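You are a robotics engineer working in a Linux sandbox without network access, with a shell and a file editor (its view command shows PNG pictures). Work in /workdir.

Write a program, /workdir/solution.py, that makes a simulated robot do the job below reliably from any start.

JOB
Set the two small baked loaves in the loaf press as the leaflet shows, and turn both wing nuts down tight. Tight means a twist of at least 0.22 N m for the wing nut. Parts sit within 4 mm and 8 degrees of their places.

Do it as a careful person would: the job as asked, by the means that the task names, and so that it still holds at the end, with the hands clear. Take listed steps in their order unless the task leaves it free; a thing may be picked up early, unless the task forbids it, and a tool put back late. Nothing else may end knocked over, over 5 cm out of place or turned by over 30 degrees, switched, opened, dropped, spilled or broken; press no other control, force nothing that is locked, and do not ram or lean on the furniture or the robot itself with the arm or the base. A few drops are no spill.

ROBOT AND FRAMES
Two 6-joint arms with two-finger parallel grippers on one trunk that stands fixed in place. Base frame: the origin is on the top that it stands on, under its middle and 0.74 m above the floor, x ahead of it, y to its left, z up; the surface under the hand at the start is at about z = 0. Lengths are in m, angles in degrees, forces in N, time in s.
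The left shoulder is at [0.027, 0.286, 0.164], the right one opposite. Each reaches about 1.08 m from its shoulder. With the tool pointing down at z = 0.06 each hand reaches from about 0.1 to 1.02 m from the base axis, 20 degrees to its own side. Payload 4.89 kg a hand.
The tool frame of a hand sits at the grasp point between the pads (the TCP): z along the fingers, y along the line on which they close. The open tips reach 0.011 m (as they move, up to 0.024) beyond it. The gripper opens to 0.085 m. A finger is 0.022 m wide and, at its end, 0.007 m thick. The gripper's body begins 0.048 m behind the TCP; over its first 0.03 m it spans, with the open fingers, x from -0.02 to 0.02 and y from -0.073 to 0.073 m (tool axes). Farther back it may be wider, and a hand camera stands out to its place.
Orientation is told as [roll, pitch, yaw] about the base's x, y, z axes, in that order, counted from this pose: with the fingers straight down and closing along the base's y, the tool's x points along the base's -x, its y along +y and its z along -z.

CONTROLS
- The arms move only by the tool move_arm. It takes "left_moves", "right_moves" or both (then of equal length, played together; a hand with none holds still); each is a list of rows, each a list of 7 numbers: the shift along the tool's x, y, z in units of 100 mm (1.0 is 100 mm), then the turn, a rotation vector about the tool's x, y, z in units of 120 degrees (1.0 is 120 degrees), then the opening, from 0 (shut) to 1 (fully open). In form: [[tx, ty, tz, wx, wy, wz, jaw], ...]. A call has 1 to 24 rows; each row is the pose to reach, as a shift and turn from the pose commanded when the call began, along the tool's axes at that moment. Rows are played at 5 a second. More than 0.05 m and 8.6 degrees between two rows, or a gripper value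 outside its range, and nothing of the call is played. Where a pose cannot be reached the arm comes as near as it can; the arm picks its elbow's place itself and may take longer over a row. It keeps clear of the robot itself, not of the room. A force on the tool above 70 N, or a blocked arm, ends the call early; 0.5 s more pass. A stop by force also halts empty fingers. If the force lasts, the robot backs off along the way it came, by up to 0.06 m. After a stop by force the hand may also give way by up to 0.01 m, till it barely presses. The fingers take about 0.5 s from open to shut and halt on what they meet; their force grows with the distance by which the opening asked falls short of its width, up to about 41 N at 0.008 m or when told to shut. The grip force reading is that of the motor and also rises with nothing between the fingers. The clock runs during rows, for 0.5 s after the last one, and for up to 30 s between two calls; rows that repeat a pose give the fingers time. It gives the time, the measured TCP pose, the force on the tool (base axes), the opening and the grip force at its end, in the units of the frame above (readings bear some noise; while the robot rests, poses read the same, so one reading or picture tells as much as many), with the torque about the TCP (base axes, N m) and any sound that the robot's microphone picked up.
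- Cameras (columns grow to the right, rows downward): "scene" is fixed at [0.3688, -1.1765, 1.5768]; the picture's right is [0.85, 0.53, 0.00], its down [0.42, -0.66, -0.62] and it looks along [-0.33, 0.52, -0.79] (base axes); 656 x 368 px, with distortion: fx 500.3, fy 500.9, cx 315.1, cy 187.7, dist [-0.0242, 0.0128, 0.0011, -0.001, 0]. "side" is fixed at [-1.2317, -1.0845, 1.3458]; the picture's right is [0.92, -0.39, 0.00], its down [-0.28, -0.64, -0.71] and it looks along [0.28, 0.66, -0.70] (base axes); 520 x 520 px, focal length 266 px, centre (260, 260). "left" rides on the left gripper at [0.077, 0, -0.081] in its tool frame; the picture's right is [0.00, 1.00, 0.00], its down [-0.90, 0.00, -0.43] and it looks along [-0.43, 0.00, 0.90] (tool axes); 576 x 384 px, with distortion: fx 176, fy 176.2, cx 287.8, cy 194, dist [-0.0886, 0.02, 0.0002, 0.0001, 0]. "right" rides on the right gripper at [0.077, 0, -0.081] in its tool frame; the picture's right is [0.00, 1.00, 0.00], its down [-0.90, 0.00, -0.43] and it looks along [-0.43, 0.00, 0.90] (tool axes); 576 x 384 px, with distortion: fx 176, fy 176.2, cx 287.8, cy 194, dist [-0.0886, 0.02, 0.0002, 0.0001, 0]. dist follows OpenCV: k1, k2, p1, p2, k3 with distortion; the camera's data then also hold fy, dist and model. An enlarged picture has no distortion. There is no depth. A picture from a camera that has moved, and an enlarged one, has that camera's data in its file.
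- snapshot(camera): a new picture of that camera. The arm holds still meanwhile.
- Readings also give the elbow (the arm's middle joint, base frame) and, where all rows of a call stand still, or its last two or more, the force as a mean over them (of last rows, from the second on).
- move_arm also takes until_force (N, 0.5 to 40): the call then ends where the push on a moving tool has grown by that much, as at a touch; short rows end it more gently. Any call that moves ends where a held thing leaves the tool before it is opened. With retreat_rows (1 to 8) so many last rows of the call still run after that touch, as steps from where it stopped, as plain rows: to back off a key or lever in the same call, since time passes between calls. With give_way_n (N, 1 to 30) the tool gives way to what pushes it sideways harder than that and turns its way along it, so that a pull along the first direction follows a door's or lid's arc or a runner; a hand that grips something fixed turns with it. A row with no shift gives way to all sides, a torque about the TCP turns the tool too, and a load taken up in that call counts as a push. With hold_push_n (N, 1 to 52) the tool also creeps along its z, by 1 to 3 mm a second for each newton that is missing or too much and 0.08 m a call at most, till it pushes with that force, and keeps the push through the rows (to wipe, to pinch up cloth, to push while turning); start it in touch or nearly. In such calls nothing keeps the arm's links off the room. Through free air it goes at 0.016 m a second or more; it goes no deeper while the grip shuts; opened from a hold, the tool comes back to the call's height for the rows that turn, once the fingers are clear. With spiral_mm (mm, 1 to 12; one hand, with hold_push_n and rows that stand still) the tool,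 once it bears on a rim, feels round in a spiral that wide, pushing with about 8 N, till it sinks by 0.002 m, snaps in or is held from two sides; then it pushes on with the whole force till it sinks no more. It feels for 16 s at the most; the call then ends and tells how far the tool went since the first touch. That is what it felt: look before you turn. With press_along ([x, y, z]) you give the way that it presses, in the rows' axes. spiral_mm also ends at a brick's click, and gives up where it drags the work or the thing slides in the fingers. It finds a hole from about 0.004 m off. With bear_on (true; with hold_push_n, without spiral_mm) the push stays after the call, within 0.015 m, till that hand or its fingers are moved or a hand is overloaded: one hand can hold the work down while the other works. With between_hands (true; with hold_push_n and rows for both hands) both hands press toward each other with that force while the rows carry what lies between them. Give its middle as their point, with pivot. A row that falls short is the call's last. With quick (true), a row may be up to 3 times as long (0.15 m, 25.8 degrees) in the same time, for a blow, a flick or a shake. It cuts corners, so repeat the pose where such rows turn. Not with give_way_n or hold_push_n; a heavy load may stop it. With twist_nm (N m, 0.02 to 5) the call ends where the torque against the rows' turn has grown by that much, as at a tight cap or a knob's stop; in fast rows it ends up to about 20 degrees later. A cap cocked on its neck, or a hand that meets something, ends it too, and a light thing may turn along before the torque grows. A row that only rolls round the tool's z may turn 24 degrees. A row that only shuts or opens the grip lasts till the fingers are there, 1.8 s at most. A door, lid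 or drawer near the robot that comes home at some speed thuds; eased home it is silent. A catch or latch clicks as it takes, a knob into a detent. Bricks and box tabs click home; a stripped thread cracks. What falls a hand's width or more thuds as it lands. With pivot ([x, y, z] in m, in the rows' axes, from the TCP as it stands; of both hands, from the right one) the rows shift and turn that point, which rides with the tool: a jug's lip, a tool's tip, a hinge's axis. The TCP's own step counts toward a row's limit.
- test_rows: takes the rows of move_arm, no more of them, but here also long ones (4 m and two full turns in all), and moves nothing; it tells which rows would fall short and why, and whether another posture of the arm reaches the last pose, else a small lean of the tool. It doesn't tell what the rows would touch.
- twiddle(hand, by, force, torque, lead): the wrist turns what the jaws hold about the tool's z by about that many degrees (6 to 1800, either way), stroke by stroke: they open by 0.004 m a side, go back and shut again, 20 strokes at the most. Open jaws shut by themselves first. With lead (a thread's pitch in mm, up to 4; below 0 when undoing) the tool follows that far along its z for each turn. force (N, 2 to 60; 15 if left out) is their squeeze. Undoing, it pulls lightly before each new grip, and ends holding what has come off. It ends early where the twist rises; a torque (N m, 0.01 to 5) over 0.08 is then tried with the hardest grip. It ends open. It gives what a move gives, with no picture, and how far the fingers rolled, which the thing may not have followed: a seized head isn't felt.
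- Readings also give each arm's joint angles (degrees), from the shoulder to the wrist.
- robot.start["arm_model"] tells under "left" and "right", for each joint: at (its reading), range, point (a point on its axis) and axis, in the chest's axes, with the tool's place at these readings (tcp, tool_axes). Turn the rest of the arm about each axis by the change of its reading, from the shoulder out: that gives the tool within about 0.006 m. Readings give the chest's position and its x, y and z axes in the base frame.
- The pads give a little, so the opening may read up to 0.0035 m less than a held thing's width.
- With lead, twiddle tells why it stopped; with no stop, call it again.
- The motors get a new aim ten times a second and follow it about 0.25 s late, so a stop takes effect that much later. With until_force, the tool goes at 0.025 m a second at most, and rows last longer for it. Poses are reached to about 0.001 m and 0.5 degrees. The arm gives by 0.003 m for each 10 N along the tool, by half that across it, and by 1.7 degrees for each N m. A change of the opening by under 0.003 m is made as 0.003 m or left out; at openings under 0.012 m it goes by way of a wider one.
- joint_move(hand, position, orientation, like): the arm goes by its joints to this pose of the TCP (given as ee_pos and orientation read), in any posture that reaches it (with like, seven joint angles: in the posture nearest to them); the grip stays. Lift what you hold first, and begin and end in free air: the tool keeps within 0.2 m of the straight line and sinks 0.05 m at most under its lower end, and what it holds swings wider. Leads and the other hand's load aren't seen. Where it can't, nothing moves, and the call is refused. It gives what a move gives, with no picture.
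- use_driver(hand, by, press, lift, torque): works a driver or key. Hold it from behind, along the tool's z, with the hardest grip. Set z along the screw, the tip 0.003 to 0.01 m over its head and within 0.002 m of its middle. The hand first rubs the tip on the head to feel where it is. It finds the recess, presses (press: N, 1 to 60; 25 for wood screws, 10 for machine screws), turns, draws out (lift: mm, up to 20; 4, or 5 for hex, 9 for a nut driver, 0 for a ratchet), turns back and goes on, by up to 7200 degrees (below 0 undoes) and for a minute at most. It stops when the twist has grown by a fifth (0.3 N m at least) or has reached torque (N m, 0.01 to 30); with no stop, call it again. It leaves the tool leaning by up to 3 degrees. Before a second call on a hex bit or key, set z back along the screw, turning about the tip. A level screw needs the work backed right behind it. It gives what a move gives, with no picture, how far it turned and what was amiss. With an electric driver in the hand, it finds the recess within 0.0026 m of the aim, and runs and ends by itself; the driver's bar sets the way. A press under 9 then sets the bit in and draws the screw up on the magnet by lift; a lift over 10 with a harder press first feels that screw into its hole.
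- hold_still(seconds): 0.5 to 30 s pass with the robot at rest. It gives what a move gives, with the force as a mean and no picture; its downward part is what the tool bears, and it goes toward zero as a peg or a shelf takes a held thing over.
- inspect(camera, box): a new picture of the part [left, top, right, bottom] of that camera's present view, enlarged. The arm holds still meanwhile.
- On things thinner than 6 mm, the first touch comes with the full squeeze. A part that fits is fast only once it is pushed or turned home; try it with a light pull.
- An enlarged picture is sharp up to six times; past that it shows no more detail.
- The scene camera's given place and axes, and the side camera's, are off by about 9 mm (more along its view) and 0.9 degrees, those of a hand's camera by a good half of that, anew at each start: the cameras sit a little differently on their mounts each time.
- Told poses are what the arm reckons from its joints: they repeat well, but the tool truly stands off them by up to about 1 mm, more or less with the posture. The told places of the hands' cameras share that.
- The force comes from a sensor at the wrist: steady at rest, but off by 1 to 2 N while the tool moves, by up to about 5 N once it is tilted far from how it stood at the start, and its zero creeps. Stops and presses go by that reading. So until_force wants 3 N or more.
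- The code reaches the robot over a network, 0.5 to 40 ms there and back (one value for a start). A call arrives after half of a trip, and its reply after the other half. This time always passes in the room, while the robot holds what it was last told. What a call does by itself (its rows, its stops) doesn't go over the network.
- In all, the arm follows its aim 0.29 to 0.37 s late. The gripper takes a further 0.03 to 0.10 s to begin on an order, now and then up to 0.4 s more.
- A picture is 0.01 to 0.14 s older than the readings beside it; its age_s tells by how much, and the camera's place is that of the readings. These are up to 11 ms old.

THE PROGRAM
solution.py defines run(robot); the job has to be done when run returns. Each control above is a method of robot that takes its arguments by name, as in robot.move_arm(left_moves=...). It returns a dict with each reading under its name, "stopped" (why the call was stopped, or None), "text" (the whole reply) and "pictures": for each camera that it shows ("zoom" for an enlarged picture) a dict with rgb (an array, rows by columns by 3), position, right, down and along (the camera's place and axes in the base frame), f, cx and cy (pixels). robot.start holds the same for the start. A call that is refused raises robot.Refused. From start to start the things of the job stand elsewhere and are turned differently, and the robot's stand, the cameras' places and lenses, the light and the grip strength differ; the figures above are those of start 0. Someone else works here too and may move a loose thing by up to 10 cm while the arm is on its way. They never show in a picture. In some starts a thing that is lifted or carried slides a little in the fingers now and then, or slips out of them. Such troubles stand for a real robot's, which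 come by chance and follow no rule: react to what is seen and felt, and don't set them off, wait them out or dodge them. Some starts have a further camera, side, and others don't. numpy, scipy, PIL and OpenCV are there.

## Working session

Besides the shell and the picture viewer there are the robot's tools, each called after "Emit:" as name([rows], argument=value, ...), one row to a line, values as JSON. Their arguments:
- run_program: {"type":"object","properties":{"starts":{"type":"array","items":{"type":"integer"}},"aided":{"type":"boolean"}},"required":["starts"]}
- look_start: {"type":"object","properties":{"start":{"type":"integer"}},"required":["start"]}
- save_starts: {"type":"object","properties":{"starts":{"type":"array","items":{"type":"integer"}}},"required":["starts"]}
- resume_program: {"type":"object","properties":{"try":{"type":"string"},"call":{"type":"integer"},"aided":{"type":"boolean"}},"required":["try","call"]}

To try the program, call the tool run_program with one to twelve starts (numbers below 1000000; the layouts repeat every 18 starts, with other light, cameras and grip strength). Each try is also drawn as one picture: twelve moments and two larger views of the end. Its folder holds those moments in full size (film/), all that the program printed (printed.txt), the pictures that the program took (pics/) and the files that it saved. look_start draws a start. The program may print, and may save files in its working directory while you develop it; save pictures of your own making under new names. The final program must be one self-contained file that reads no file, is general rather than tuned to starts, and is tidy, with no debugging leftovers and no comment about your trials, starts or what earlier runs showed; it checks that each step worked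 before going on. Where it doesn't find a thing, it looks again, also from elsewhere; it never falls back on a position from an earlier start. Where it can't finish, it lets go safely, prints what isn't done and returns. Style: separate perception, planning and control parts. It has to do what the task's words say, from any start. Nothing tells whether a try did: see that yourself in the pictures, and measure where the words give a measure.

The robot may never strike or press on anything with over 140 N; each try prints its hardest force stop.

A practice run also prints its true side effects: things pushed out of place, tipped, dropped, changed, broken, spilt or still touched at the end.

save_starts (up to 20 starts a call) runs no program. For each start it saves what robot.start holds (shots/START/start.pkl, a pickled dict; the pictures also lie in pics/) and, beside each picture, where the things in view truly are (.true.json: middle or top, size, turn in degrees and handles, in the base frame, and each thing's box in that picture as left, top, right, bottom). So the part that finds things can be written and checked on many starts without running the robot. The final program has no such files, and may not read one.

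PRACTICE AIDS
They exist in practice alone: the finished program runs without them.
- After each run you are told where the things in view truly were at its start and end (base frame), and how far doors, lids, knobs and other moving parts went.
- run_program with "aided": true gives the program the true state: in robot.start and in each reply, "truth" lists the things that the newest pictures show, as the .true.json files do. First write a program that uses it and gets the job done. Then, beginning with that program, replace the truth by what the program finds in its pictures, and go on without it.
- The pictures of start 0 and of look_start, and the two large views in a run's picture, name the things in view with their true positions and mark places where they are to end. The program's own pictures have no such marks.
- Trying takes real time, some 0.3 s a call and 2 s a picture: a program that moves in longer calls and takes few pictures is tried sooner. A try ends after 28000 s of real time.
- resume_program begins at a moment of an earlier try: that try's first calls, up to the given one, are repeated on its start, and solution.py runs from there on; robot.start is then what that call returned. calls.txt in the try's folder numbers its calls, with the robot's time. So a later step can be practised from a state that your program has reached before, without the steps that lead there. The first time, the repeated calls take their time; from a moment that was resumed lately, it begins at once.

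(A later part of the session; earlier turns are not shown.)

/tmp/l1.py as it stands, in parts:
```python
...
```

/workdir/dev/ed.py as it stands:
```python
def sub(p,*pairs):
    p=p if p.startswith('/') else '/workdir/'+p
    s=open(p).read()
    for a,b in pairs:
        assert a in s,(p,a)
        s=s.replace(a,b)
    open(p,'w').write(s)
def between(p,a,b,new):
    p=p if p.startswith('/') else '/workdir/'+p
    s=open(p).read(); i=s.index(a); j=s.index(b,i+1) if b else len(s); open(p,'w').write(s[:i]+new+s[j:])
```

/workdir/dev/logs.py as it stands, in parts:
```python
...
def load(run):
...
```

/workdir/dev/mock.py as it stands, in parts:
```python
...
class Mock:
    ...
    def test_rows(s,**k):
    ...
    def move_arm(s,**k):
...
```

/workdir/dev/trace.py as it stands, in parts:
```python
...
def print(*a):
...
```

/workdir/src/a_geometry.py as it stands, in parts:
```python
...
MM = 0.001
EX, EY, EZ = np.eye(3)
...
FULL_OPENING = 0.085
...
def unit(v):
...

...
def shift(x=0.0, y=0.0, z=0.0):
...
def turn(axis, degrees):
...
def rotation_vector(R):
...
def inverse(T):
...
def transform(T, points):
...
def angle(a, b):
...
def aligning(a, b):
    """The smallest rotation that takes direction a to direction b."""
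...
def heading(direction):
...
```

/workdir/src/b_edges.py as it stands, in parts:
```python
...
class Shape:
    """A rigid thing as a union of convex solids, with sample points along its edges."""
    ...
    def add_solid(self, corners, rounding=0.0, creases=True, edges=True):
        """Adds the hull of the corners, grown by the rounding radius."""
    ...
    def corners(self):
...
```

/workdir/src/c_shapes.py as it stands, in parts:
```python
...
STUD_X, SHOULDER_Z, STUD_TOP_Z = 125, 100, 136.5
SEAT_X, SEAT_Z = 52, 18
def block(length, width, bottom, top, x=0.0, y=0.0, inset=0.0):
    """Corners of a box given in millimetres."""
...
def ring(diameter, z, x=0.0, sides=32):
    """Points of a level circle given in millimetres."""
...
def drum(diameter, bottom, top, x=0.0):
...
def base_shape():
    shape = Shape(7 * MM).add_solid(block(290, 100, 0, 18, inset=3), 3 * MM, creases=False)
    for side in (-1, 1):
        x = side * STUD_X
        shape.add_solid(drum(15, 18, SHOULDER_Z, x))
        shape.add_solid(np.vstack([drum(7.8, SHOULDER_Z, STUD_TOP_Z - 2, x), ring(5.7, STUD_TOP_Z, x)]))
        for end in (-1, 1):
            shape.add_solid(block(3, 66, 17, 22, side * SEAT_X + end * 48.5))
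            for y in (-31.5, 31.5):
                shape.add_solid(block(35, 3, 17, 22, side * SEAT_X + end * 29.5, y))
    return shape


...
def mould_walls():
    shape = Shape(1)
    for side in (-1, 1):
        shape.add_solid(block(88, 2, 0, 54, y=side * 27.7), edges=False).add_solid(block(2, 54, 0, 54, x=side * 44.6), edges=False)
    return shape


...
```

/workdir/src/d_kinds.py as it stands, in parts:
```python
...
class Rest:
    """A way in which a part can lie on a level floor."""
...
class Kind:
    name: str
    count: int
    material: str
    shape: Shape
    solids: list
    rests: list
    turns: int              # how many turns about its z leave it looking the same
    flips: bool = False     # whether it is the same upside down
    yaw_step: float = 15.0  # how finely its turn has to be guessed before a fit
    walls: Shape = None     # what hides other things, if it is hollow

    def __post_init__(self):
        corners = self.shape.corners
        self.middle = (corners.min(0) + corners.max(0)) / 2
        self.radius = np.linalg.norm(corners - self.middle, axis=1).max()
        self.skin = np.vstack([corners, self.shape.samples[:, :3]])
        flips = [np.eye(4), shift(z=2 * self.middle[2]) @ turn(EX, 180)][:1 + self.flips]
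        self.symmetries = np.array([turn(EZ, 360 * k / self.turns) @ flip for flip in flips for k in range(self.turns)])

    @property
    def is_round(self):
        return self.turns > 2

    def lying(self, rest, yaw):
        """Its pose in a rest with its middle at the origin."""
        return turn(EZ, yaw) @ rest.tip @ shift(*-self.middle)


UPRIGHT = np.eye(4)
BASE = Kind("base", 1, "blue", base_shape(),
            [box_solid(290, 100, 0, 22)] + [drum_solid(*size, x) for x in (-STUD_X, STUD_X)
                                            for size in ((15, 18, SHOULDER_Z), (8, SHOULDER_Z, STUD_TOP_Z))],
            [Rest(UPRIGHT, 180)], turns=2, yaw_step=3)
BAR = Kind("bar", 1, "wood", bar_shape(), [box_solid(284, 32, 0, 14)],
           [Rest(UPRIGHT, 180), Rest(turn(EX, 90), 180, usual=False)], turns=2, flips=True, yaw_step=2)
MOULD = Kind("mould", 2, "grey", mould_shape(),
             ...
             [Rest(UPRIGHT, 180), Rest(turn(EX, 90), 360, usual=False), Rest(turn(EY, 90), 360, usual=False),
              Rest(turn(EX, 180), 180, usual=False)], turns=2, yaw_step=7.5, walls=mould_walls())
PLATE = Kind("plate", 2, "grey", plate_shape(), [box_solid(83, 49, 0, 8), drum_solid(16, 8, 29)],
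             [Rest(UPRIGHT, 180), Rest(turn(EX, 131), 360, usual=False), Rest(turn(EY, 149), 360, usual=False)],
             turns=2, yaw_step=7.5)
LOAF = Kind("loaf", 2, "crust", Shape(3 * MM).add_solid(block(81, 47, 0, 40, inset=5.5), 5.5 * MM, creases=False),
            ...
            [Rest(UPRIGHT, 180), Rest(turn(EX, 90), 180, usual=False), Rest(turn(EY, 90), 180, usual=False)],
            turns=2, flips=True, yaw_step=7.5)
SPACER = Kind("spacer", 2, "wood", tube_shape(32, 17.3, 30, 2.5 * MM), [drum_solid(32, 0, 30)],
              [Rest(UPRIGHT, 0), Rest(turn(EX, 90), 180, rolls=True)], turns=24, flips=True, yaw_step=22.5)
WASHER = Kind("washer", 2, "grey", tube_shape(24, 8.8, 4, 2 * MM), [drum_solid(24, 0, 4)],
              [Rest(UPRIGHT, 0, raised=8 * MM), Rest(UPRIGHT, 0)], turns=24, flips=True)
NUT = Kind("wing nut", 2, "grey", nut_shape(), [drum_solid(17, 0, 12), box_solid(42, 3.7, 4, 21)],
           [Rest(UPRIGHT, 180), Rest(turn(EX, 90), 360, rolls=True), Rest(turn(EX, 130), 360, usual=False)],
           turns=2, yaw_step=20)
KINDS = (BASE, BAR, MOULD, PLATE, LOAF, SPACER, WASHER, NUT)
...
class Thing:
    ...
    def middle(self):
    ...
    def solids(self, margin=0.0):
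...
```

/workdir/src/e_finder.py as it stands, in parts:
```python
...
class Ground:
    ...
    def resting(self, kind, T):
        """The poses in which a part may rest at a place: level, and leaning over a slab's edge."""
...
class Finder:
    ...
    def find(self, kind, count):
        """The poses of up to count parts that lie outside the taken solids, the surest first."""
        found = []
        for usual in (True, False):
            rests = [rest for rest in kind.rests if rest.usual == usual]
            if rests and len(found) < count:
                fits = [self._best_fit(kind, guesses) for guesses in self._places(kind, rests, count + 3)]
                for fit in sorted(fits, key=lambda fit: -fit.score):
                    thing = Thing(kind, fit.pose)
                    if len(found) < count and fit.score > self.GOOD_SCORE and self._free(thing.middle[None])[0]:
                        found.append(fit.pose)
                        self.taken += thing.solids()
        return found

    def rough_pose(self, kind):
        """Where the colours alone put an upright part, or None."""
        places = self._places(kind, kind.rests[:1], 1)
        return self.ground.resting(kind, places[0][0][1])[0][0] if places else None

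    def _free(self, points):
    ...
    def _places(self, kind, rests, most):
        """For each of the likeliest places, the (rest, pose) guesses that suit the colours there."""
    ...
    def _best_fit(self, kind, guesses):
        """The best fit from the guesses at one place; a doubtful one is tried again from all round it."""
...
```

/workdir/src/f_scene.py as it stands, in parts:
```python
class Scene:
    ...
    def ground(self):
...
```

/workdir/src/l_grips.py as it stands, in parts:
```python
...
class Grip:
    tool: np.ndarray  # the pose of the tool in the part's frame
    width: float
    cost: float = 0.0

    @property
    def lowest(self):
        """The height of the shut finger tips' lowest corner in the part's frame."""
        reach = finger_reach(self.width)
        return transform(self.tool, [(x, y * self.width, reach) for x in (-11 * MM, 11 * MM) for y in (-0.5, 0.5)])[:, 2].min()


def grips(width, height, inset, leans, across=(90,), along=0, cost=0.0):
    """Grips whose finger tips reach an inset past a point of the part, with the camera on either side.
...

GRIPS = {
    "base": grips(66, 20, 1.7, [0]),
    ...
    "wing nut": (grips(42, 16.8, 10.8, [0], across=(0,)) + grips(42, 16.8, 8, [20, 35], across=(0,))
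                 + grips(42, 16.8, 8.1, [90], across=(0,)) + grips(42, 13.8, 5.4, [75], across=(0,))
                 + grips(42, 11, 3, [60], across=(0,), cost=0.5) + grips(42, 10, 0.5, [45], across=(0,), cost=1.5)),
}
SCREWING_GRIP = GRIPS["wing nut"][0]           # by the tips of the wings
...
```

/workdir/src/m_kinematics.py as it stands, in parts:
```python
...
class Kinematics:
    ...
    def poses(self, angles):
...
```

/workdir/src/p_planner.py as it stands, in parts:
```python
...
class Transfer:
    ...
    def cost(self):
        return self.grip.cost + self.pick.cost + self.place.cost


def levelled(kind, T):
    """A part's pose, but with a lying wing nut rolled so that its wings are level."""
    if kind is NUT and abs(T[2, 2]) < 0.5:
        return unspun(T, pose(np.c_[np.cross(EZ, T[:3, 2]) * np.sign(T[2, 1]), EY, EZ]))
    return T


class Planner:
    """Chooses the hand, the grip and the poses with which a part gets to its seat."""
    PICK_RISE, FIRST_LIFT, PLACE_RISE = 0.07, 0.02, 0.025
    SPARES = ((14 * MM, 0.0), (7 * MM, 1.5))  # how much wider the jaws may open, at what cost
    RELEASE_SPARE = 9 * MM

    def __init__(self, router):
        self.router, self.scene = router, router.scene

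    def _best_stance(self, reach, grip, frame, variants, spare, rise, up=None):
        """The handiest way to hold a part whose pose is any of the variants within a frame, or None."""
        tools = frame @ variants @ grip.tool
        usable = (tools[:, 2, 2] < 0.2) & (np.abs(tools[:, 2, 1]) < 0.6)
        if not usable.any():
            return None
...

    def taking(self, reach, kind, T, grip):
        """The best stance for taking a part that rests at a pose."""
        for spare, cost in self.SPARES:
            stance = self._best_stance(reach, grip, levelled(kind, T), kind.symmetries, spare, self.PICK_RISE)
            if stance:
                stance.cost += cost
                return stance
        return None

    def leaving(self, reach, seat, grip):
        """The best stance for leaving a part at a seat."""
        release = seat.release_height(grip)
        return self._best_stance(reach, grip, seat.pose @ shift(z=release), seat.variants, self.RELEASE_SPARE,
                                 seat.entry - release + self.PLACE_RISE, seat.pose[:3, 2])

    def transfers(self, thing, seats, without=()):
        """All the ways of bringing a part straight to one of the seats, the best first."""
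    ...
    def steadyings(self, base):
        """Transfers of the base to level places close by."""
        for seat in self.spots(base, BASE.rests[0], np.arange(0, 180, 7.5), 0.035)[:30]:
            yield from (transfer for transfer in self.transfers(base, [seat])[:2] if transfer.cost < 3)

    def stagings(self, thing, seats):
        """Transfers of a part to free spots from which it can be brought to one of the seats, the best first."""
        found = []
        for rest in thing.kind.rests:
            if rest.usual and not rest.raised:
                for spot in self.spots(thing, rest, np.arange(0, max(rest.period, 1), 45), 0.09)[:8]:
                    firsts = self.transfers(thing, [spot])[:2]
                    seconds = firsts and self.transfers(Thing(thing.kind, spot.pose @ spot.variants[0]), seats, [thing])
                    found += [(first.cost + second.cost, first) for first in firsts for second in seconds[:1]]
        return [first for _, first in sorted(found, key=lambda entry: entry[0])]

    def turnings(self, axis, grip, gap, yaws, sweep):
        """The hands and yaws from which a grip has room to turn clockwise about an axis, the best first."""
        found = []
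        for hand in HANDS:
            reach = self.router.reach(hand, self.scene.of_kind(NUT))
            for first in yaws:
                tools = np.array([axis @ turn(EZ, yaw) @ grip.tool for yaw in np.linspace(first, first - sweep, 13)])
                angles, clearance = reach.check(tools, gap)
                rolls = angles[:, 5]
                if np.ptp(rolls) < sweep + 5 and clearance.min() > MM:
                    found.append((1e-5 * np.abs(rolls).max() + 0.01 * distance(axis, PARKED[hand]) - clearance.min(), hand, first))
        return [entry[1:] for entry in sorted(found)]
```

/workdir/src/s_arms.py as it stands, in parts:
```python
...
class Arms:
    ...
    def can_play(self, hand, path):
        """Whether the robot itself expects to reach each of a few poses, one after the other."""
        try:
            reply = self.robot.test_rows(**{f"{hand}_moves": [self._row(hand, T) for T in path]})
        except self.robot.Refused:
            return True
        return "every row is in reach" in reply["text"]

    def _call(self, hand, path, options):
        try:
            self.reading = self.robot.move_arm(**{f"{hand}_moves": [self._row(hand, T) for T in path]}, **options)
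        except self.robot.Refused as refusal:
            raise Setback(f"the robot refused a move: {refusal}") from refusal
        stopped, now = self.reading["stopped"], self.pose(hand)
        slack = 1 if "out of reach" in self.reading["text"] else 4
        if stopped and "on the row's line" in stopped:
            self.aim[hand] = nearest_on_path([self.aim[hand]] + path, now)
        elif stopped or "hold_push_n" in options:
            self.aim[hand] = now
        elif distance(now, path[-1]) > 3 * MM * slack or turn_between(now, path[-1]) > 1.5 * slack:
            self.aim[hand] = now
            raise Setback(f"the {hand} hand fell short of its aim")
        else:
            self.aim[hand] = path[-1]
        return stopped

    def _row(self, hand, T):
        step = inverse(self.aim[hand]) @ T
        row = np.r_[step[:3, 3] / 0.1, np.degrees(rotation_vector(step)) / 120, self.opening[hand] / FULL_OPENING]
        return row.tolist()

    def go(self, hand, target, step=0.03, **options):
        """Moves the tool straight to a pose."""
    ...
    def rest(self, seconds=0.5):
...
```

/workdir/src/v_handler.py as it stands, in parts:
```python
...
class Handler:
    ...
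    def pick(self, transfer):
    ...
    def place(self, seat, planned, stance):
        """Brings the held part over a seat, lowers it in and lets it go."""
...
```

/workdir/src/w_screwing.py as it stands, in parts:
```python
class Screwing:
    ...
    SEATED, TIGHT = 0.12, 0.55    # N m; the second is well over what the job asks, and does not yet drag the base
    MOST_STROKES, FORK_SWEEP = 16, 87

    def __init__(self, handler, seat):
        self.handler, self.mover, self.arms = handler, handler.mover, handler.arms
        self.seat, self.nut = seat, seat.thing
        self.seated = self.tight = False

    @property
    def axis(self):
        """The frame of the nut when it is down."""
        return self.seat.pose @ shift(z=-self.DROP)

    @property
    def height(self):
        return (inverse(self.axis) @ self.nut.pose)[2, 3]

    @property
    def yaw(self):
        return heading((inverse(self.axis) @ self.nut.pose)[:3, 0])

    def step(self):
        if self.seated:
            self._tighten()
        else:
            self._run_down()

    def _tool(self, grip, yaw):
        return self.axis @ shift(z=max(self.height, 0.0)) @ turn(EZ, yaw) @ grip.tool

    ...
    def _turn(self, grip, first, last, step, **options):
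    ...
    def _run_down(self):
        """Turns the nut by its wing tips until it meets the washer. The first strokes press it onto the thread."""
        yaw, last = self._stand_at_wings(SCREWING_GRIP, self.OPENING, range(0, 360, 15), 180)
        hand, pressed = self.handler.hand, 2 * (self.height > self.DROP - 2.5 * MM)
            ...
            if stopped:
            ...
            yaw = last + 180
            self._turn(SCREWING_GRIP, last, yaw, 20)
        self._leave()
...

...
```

```bash
cd /workdir && cp -r src /tmp/src_backup_0200 && cat > /tmp/e1.py <<'EOF'
exec(open('/workdir/dev/ed.py').read())
# shapes
sub('src/c_shapes.py',
('''    for side in (-1, 1):
        x = side * STUD_X
        shape.add_solid(drum(15, 18, SHOULDER_Z, x))
        shape.add_solid(np.vstack([drum(7.8, SHOULDER_Z, STUD_TOP_Z - 2, x), ring(5.7, STUD_TOP_Z, x)]))
        for end in (-1, 1):
            shape.add_solid(block(3, 66, 17, 22, side * SEAT_X + end * 48.5))
            for y in (-31.5, 31.5):
                shape.add_solid(block(35, 3, 17, 22, side * SEAT_X + end * 29.5, y))
    return shape
''','''    for side, end in itertools.product((-1, 1), repeat=2):
        shape.add_solid(block(3, 66, 17, 22, side * SEAT_X + end * 48.5))
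        for y in (-31.5, 31.5):
            shape.add_solid(block(35, 3, 17, 22, side * SEAT_X + end * 29.5, y))
    for x in (-STUD_X, STUD_X):
        shape.add_solid(drum(15, 18, SHOULDER_Z, x))
    shape.spacing = 2 * MM
    for x in (-STUD_X, STUD_X):
        shape.add_solid(np.vstack([drum(7.8, SHOULDER_Z, STUD_TOP_Z - 2, x), ring(5.7, STUD_TOP_Z, x)]))
    return shape
'''),
('''    shape = Shape(1)
    for side in (-1, 1):
        shape.add_solid(block(88''','''    shape = Shape(1).add_solid(block(88, 54, 0, 2.5), edges=False)
    for side in (-1, 1):
        shape.add_solid(block(88'''))
# kinds
sub('src/d_kinds.py',
('''    turns: int              # how many turns about its z leave it looking the same
''','''    turns: int              # how many turns about its z leave it looking the same
    least_score: float      # a right fit to a close view scores more than this
'''),
('''    walls: Shape = None     # what hides other things, if it is hollow
''','''    walls: Shape = None     # what hides other things, if it is hollow
    teeters: float = 0.0    # a tilt from which it falls upright, for standing it up with a less steep hand
'''),
('''    def lying(self, rest, yaw):''','''    @property
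    def landings(self):
        """The ways in which it may be let go on a level floor."""
        return [rest for rest in self.rests if rest.usual and not rest.raised] + [Rest(turn(EX, self.teeters), 360)] * (self.teeters > 0)

    def landed(self, T):
        """The pose in which it comes to rest when it is let go on a level floor."""
        if not 5 < angle(T[:3, 2], EZ) < self.teeters + 10:
            return T
        points = transform(T, self.skin)
        pivot = points[points[:, 2].argmin()]
        return shift(*pivot) @ aligning(T[:3, 2], EZ) @ shift(*-pivot) @ T

    def lying(self, rest, yaw):'''),
("[Rest(UPRIGHT, 180)], turns=2, yaw_step=3)","[Rest(UPRIGHT, 180)], turns=2, least_score=0.38, yaw_step=3)"),
("usual=False)], turns=2, flips=True, yaw_step=2)","usual=False)], turns=2, least_score=0.55, flips=True, yaw_step=2)"),
("turns=2, yaw_step=7.5, walls=mould_walls())","turns=2, least_score=0.38, yaw_step=7.5, walls=mould_walls())"),
("             turns=2, yaw_step=7.5)","             turns=2, least_score=0.4, yaw_step=7.5)"),
("            turns=2, flips=True, yaw_step=7.5)","            turns=2, least_score=0.33, flips=True, yaw_step=7.5)"),
("turns=24, flips=True, yaw_step=22.5)","turns=24, least_score=0.5, flips=True, yaw_step=22.5)"),
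("Rest(UPRIGHT, 0)], turns=24, flips=True)","Rest(UPRIGHT, 0)], turns=24, least_score=0.5, flips=True)"),
("Rest(turn(EX, 130), 360, usual=False)],\n           turns=2, yaw_step=20)","Rest(turn(EX, 124), 360, usual=False)],\n           turns=2, least_score=0.52, yaw_step=20, teeters=26)"),
)
# finder
between('src/e_finder.py','        found = []\n        for usual','    def rough_pose','''        fits, found = [], []
        for usual in (True, False):
            rests = [rest for rest in kind.rests if rest.usual == usual]
            if rests and sum(fit.score > self.SURE_SCORE for fit in fits) < count:
                fits += [self._best_fit(kind, guesses) for guesses in self._places(kind, rests, count + 3)]
        for fit in sorted(fits, key=lambda fit: -fit.score):
            thing = Thing(kind, fit.pose)
            if len(found) < count and fit.score > self.GOOD_SCORE and self._free(thing.middle[None])[0]:
                found.append(fit.pose)
                self.taken += thing.solids()
        return found

''')
# arms
between('src/s_arms.py','    def _row(self','    def go(','''    def _rows(self, hand, path):
        """The rows for a list of tool poses. Their turns count on past a half turn, as the wrist does."""
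        rows, turned = [], np.zeros(3)
        for T in path:
            step = inverse(self.aim[hand]) @ T
            vector = np.degrees(rotation_vector(step))
            turned = min((vector + laps * 360 * unit(vector) for laps in (0, -1, 1)), key=lambda v: np.linalg.norm(v - turned))
            rows.append(np.r_[step[:3, 3] / 0.1, turned / 120, self.opening[hand] / FULL_OPENING].tolist())
        return {f"{hand}_moves": rows}

''')
sub('src/s_arms.py',
('test_rows(**{f"{hand}_moves": [self._row(hand, T) for T in path]})','test_rows(**self._rows(hand, path))'),
('move_arm(**{f"{hand}_moves": [self._row(hand, T) for T in path]}, **options)','move_arm(**self._rows(hand, path), **options)'))
sub('src/w_screwing.py',('self._turn(SCREWING_GRIP, last, yaw, 20)','self._turn(SCREWING_GRIP, wings, yaw, 8)'))
EOF
python3 /tmp/e1.py; cat dev/sv.py | head -30; python3 - <<'EOF'
exec(open('/workdir/dev/fl.py').read())
# the nut's third rest: height of the wing's widest point
for tilt in (120,122,124,126,128,130):
    P=transform(turn(EX,tilt),NUT.skin); hub=np.abs(NUT.skin[:,0])<0.0086
    print(tilt,P[hub,2].min()*1e3,P[~hub,2].min()*1e3,(transform(turn(EX,tilt),[0,0,.0168])[2]-P[:,2].min())*1e3)
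EOF
```

```text
exec(open('/workdir/dev/dv.py').read())
import json,time
def truth_of(start):
    out={}
    for c in ('scene','left','right','side'):
        try:
            for t in json.load(open(f'/workdir/shots/{start%18}/pics/000_{c}.true.json'))['things']: out[(t['name'],round(t['centre'][0],2),round(t['centre'][1],2))]=t
        except FileNotFoundError: pass
    return list(out.values())
class FakeRobot: pass
def load_views(path):
    L=load(path); r=FakeRobot(); st=dict(L[0]['reply']); st['pictures']={c:pic(L[0],c) for c in st['pictures']}; r.start=st
    arms=Arms(r); C={h:HandCamera(arms,h) for h in HANDS}; out=[]
    for s in shots(L):
        if s['hand'] not in HANDS: continue
        p=s['pic']; c=C[s['hand']]; tool=pose(c._told_axes(p)@c.told_axes.T,s['ee'][:3,3])
        v=View(p['rgb'],p['f'],(p['cx']-.5,p['cy']-.5),tool,c.mount); v.gap,v.hand,v.tag,v.n=s['gap'],s['hand'],s['tag'],s['n']; v.blockers=[(hand_shape(v.gap),tool)]; out.append(v)
    return out,C,L
def survey_of(start):
    V,C,L=load_views(glob.glob(f'/workdir/runs/008_start{start}/log.pkl')[0])
    S=[v for v in V if v.tag=='survey']; sv=[]
    for k in range(0,len(S),4):
        w=stitched(S[k:k+4]); w.hand=S[k].hand; w.blockers=S[k].blockers; sv.append(w)
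    return sv,[v for v in V if v.tag=='cal'],C
STARTS=[18,19,20,21,22,23,24,25,26,30,31,33]
def top(view,z=0.012,res=1e-3,ext=(0.03,0.66,-0.48,0.54)):
    X,Y=np.meshgrid(np.arange(ext[1],ext[0],-res),np.arange(ext[3],ext[2],-res),indexing='ij')
    px=view.project(np.stack([X,Y,X*0+z],-1))[0]; im=sample(view.rgb,px); im[~view.covers(px)]=0; return im
120 -13.361215932167726 -12.152146997001209 4.96121593216773
122 -13.56743998812808 -12.75018545321001 4.664796349010239
124 -13.757134208366816 -13.332689772459583 4.362693430058273
126 -13.93006747969673 -13.898950262964835 4.055275241183184
128 -14.086029109565038 -14.448277023543826 4.105164238072766
130 -14.224829082749784 -14.98000078415609 4.1811689414222295
```

```bash
cd /workdir && python3 /tmp/l1.py runs/015_start38 909 915 right; python3 /tmp/l1.py runs/015_start38 953 955 right;  python3 /tmp/l1.py runs/015_start38 1010 1012 right; sed -n 446,448p runs/015_start38/notes.txt; python3 - <<'EOF'
exec(open('/workdir/dev/fl.py').read())
L=load('/workdir/runs/015_start38/log.pkl')
print(L[913]['reply']['text'][:900])
for e in L[913:900:-1]:
    if e['reply'].get('pictures'):
        for t in e['reply']['truth']: print(t['name'],np.array(t['centre'])*1e3,t.get('size'),t['yaw'])
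        break
EOF
```

```text
909 hold_still {'seconds': 0.5} rows None t 870.7 [0.125, -0.1882, 0.0954] [0.2, 29.3, 87.7] [-0.5, 0.8, 1.0] 0.0488 
910 inspect {'camera': 'right', 'box': [244, 187, 340, 251]} rows None t None None None None None 
911 move_arm {} rows (2, array([-0.0436,  0.0029,  0.09  ,  0.0037,  0.0004, -0.0054,  0.5765])) t 871.8 [0.1252, -0.1883, 0.0857] [0.2, 29.4, 88.2] [-0.5, 0.9, 0.8] 0.0488 
912 move_arm {'until_force': 6} rows (13, array([-0.288 , -0.    ,  0.5092,  0.    ,  0.    ,  0.    ,  0.5765])) t 875.3 [0.125, -0.1883, 0.0283] [0.2, 29.3, 88.2] [0.2, 0.8, 1.4] 0.0488 stopped in row 13 (right hand): the force on the tool changed by as much as was asked; the commanded pose now lies on the row's line, as far along as 
913 move_arm {} rows (1, array([0.    , 0.    , 0.    , 0.    , 0.    , 0.    , 0.7153])) t 876.3 [0.1245, -0.1887, 0.0279] [0.3, 29.4, 88.2] [-2.1, 0.0, 0.2] 0.0609 
914 move_arm {} rows (3, array([ 0.2216,  0.    , -0.3917,  0.    ,  0.    ,  0.    ,  0.7153])) t 877.5 [0.1248, -0.1886, 0.0736] [-0.2, 29.4, 88.1] [-0.2, 0.9, 0.6] 0.0609 
953 move_arm {'until_force': 6} rows (13, array([-0.1518, -0.    ,  0.5649,  0.    ,  0.    ,  0.    ,  0.5765])) t 923.9 [0.1245, -0.1914, 0.0279] [-0.1, 14.9, 88.5] [-0.4, 0.3, 0.8] 0.0488 stopped in row 13 (right hand): the force on the tool changed by as much as was asked; the commanded pose now lies on the row's line, as far along as 
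954 move_arm {} rows (1, array([0.    , 0.    , 0.    , 0.    , 0.    , 0.    , 0.7153])) t 924.9 [0.1241, -0.1916, 0.0275] [0.0, 14.9, 88.6] [-2.5, 0.2, 0.0] 0.0609 
1010 move_arm {'until_force': 6} rows (13, array([-0.4175,  0.    ,  0.4097,  0.    ,  0.    ,  0.    ,  0.5765])) t 981.1 [0.1249, -0.1839, 0.0275] [-0.1, 45.5, 88.2] [-0.2, 1.3, 2.4] 0.0488 stopped in row 13 (right hand): the force on the tool changed by as much as was asked; the commanded pose now lies on the row's line, as far along as 
1011 move_arm {} rows (1, array([0.    , 0.    , 0.    , 0.    , 0.    , 0.    , 0.7153])) t 982.2 [0.1243, -0.1844, 0.0271] [0.1, 45.6, 88.3] [-2.4, 0.4, 0.8] 0.0609 
  871 #911   fit refit wing nut 0.84 seen1.00 d [-0.  -0.2 -0.   0.1  0.2  0.8] err[ 0.3 -0.4  0.5] yaw0.2 tilt89.5/90
  875 #913   feel True left [0.4 1.1 1.4] dF [ 0.7 -0.1  0.6]
  875 #913 >>> Setback: the fingers met something on the way to a wing nut.
t: 876.3
left_ee_pos: [0.2995, 0.2601, 0.5598]
left_orientation: [0.0, -0.2, -90.1]
left_contact_force: [0.5, -0.4, -0.6]
left_mean force: [0.24, -0.32, -0.5]
left_ft_torque: [0.05, 0.07, 0.02]
left_finger_gap: 0.0512
left_grip_force: 0.0
left_joint angles: [5.9, -21.3, 0.0, 73.2, 52.0, 89.8, -84.2]
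left_elbow: [-0.0939, 0.429, 0.5598]
right_ee_pos: [0.1245, -0.1887, 0.0279]
right_orientation: [0.3, 29.4, 88.2]
right_contact_force: [-2.1, 0.0, 0.2]
right_mean force: [-1.59, 0.31, 0.55]
right_ft_torque: [-0.03, 0.14, -0.04]
right_finger_gap: 0.0609
right_grip_force: 0.1
right_joint angles: [56.7, -0.5, 0.0, 141.9, 115.7, 104.6, -28.1]
right_elbow: [0.052, -0.4191, 0.589]
right joints allow a turn about the tool's z of: [200.0, -140.0]
chest position: [0.0, -0.0, 0.164]
chest axes: [[1.0, 0.0, 0.0], [0.0, 1.0, 0.0], [0.0, 0.0, 1.0]]
head pan, tilt: [26.6, 60.4]
stops so far: 1, the hardest
press base [245.  95.  80.] [0.29, 0.1, 0.137] -90.0
press bar [245.  95. 119.] [0.284, 0.032, 0.014] -90.0
press mould [245. 147.  57.] [0.092, 0.058, 0.054] 90.0
small baked loaf [245.  41.  54.] [0.082, 0.048, 0.04] -91.0
pressing plate [245. 146.  89.] [0.083, 0.049, 0.029] -90.0
wooden spacer [245. 146.  97.] [0.032, 0.032, 0.03] -143.0
black washer [245. 220. 128.] [0.024, 0.024, 0.004] -98.0
press mould [245.  43.  57.] [0.092, 0.058, 0.054] 90.0
small baked loaf [245. 145.  54.] [0.082, 0.048, 0.04] 90.0
pressing plate [246.  42.  88.] [0.083, 0.049, 0.029] 90.0
wooden spacer [247.  42.  97.] [0.032, 0.032, 0.03] -23.0
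black washer [246. -30. 128.] [0.024, 0.024, 0.004] -119.0
wing nut [245. 220. 148.] [0.042, 0.017, 0.021] -73.0
wing nut [ 124. -199.    8.] [0.042, 0.017, 0.021] -2.0
green board [315.  95.  13.] [0.68, 0.31, 0.025] -90.0
```

```bash
cd /workdir && cat > /tmp/e2.py <<'EOF'
exec(open('/workdir/dev/ed.py').read())
sub('src/l_grips.py',
('''    cost: float = 0.0

    @property
    def lowest''','''    cost: float = 0.0
    fallen: float = None  # for a grip whose finger tips graze the floor: the tilt of the part that it suits

    @property
    def lowest'''),
('''GRIPS = {''','''def grazing_grips(tilt, height, lean, cost):
    """Tip-to-tip grips of a fallen wing nut, which reach down to the floor because a wing's tip lies on it.

    The nut is widest at the given height over the floor; that place comes near the fingers' lowest corners.
    """
    tip = turn(EX, tilt)
    corner = transform(tip, 16.8 * MM * EZ) - MM * np.array([0, max(11 - lean / 2.4, 4.5), height])
    level = shift(*corner) @ turn(EX, lean) @ shift(y=11 * MM) @ turn(EX, -lean)
    return [Grip(inverse(tip) @ level @ grip.tool, grip.width, grip.cost, tilt) for grip in grips(42, 0, 0, [lean], (0,), cost=cost)]


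GRIPS = {'''),
('''                 + grips(42, 16.8, 8.1, [90], across=(0,)) + grips(42, 13.8, 5.4, [75], across=(0,))
                 + grips(42, 11, 3, [60], across=(0,), cost=0.5) + grips(42, 10, 0.5, [45], across=(0,), cost=1.5)),
''','''                 + grazing_grips(90, 8.5, 0, 0.0) + grazing_grips(90, 8.5, 12, 3.0)
                 + grazing_grips(124, 4.2, 20, 0.0) + grazing_grips(124, 4.2, 34, 1.5)),
'''))
between('src/p_planner.py','def levelled(','class Planner','')
between('src/p_planner.py','    def taking(','    def leaving(','''    def as_gripped(self, kind, T, grip):
        """A part's pose as the fingers go by it: a fallen wing nut counts as lying on the floor with its wings level."""
        if grip.fallen is None:
            return T
        axes, middle = turn(EZ, heading(T[:3, 2]) + 90) @ turn(EX, grip.fallen), transform(T, kind.middle)
        return self.scene.ground().resting(kind, shift(*middle) @ axes @ shift(*-kind.middle))[0][0]

    def taking(self, reach, kind, T, grip):
        """The best stance for taking a part that rests at a pose, or None."""
        tilt = angle(T[:3, 2], EZ)
        if kind is NUT and abs(tilt - (grip.fallen or 0)) > (45 if grip.fallen is None else 17):
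            return None
        for spare, cost in self.SPARES:
            stance = self._best_stance(reach, grip, self.as_gripped(kind, T, grip), kind.symmetries, spare, self.PICK_RISE)
            if stance:
                stance.cost += cost
                return stance
        return None

''')
between('src/p_planner.py','    def stagings(','    def turnings(','''    def stagings(self, thing, seats):
        """Transfers of a part to free spots from which it can be brought to one of the seats more handily, the best first."""
        kind, found = thing.kind, []
        for rest in kind.landings:
            spots = self.spots(thing, rest, np.arange(0, max(rest.period, 1), 45), 0.09)[:32]
            firsts = sorted(self.transfers(thing, spots), key=lambda first: first.cost + 0.03 * spots.index(first.seat))
            for first in firsts[:8]:
                staged = Thing(kind, kind.landed(first.seat.pose @ first.place.variant))
                found += [(first.cost + 2 * second.cost, first) for second in self.transfers(staged, seats, [thing])[:1] if second.handy]
        return [first for _, first in sorted(found, key=lambda entry: entry[0])]

    def choices(self, things, seats, cost):
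        """Transfers that get one of the parts on towards one of the seats: handy ones, then by way of a free spot, then any."""
        straight_ones = sorted((transfer for thing in things for transfer in self.transfers(thing, seats)), key=cost)
        yield from [transfer for transfer in straight_ones if transfer.handy][:self.CHOICES]
        for thing in things:
            yield from sorted(self.stagings(thing, seats)[:self.CHOICES], key=cost)
        yield from [transfer for transfer in straight_ones if not transfer.handy][:self.CHOICES]

''')
sub('src/p_planner.py',
('''        return self.grip.cost + self.pick.cost + self.place.cost
''','''        return self.grip.cost + self.pick.cost + self.place.cost

    @property
    def handy(self):
        """Whether the hand has room and a good view at the seat."""
        return self.grip.fallen is None and self.place.cost < 3
'''),
('''    RELEASE_SPARE = 9 * MM
''','''    RELEASE_SPARE = 9 * MM
    CHOICES = 12
'''),
('''        for seat in self.spots(base, BASE.rests[0], np.arange(0, 180, 7.5), 0.035)[:30]:
''','''        for seat in self.spots(base, BASE.rests[0], np.arange(0, 180, 7.5), 0.035)[:30]:
'''),
('''    width: float

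    @property
    def balls(self):''','''    width: float
    transfer: "Transfer" = None  # the one that it was taken for, while it is worth another try

    @property
    def balls(self):'''))
EOF
python3 /tmp/e2.py
```

```text
(no output)
```

```bash
cd /workdir && sed -n 453,460p runs/015_start38/notes.txt | cut -c1-200; grep -B8 "finds no free way" runs/015_start43/notes.txt | cut -c1-200 | head -24; cat runs/015_*/notes.txt | grep "cannot play" | sed 's/.*cannot play//; s/[0-9.]\+/N/g' | cut -c1-130 | sort | uniq -c | sort -rn | head
```

```text
  896 #927 REFRESH
  896 #928   cannot play right hand would fall short: row 23, 24 (row 23: joint 6 at its end (1 is at the shoulder); short by 0.003 m and 118.0 degrees; another posture of the
  896 #929   cannot play right hand would fall short: row 23, 24 (row 23: joint 6 at its end (1 is at the shoulder); short by 0.003 m and 118.0 degrees; another posture of the
  896 #930   cannot play right hand would fall short: row 23, 24 (row 23: joint 6 at its end (1 is at the shoulder); short by 0.003 m and 118.0 degrees; another posture of the
  896 #931   cannot play right hand would fall short: row 23, 24 (row 23: joint 6 at its end (1 is at the shoulder); short by 0.002 m and 118.0 degrees; another posture of the
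  896 #932   cannot play right hand would fall short: row 23, 24 (row 23: joint 6 at its end (1 is at the shoulder); short by 0.007 m and 117.0 degrees; another posture of the
  896 #933   cannot play right hand would fall short: row 23, 24 (row 23: joint 6 at its end (1 is at the shoulder); short by 0.006 m and 117.0 degrees; another posture of the
  896 #933 >>> Setback: the right hand finds no free way.
  153 #203   fit refit mould 0.63 seen1.00 d [ 0.1 -0.3  0.1 -0.1 -0.1 -0.1] err[ 0.4  0.9 -0.4] yaw0.4 tilt0.5/0
  157 #206   held gap 58.0 N 21.4 F [-0.4  0.2 -1.5]
  157 #207   cannot play left hand would fall short: row 20, 21, 22, 23, 24 (row 20: joint 6 at its end (1 is at the shoulder); short by 0.017 m and 151.0 degrees; another pos
  157 #208   cannot play left hand would fall short: row 20, 21, 22, 23, 24 (row 20: joint 6 at its end (1 is at the shoulder); short by 0.006 m and 152.0 degrees; another pos
  157 #209   cannot play left hand would fall short: row 20, 21, 22, 23, 24 (row 20: joint 6 at its end (1 is at the shoulder); short by 0.006 m and 152.0 degrees; another pos
  157 #210   cannot play left hand would fall short: row 20, 21, 22, 23, 24 (row 20: joint 6 at its end (1 is at the shoulder); short by 0.006 m and 152.0 degrees; another pos
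  157 #211   cannot play left hand would fall short: row 19, 20, 21, 22, 23, 24 (row 19: joint 6 at its end (1 is at the shoulder); short by 0.006 m and 152.0 degrees; another
  157 #212   cannot play left hand would fall short: row 18, 19, 20, 21, 22, 23, 24 (row 18: joint 6 at its end (1 is at the shoulder); short by 0.017 m and 151.0 degrees; ano
  157 #212 >>> Setback: the left hand finds no free way.
    136  left hand would fall short: row N, N, N, N, N (row N: joint N at its end (N is at the shoulder); short by N m and N degrees; anot
     85  left hand would fall short: row N, N, N, N, N, N (row N: joint N at its end (N is at the shoulder); short by N m and N degrees; a
     66  left hand would fall short: row N, N, N, N (row N: joint N at its end (N is at the shoulder); short by N m and N degrees; another
     52  right hand would fall short: row N, N (row N: joint N at its end (N is at the shoulder); short by N m and N degrees; another post
     34  left hand would fall short: row N, N, N, N, N, N, N (row N: joint N at its end (N is at the shoulder); short by N m and N degrees
     33  right hand would fall short: row N, N, N, N, N, N (row N: joint N at its end (N is at the shoulder); short by N m and N degrees; 
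     32  left hand would fall short: row N, N (row N: joint N at its end (N is at the shoulder); short by N m and N degrees; another postu
     31  right hand would fall short: row N, N, N, N, N (row N: joint N at its end (N is at the shoulder); short by N m and N degrees; ano
     24  right hand would fall short: row N, N, N, N (row N: joint N at its end (N is at the shoulder); short by N m and N degrees; anothe
     24  right hand would fall short: row N (row N: the arm would meet the robot's body; short by N m and N degrees; another posture of th
```

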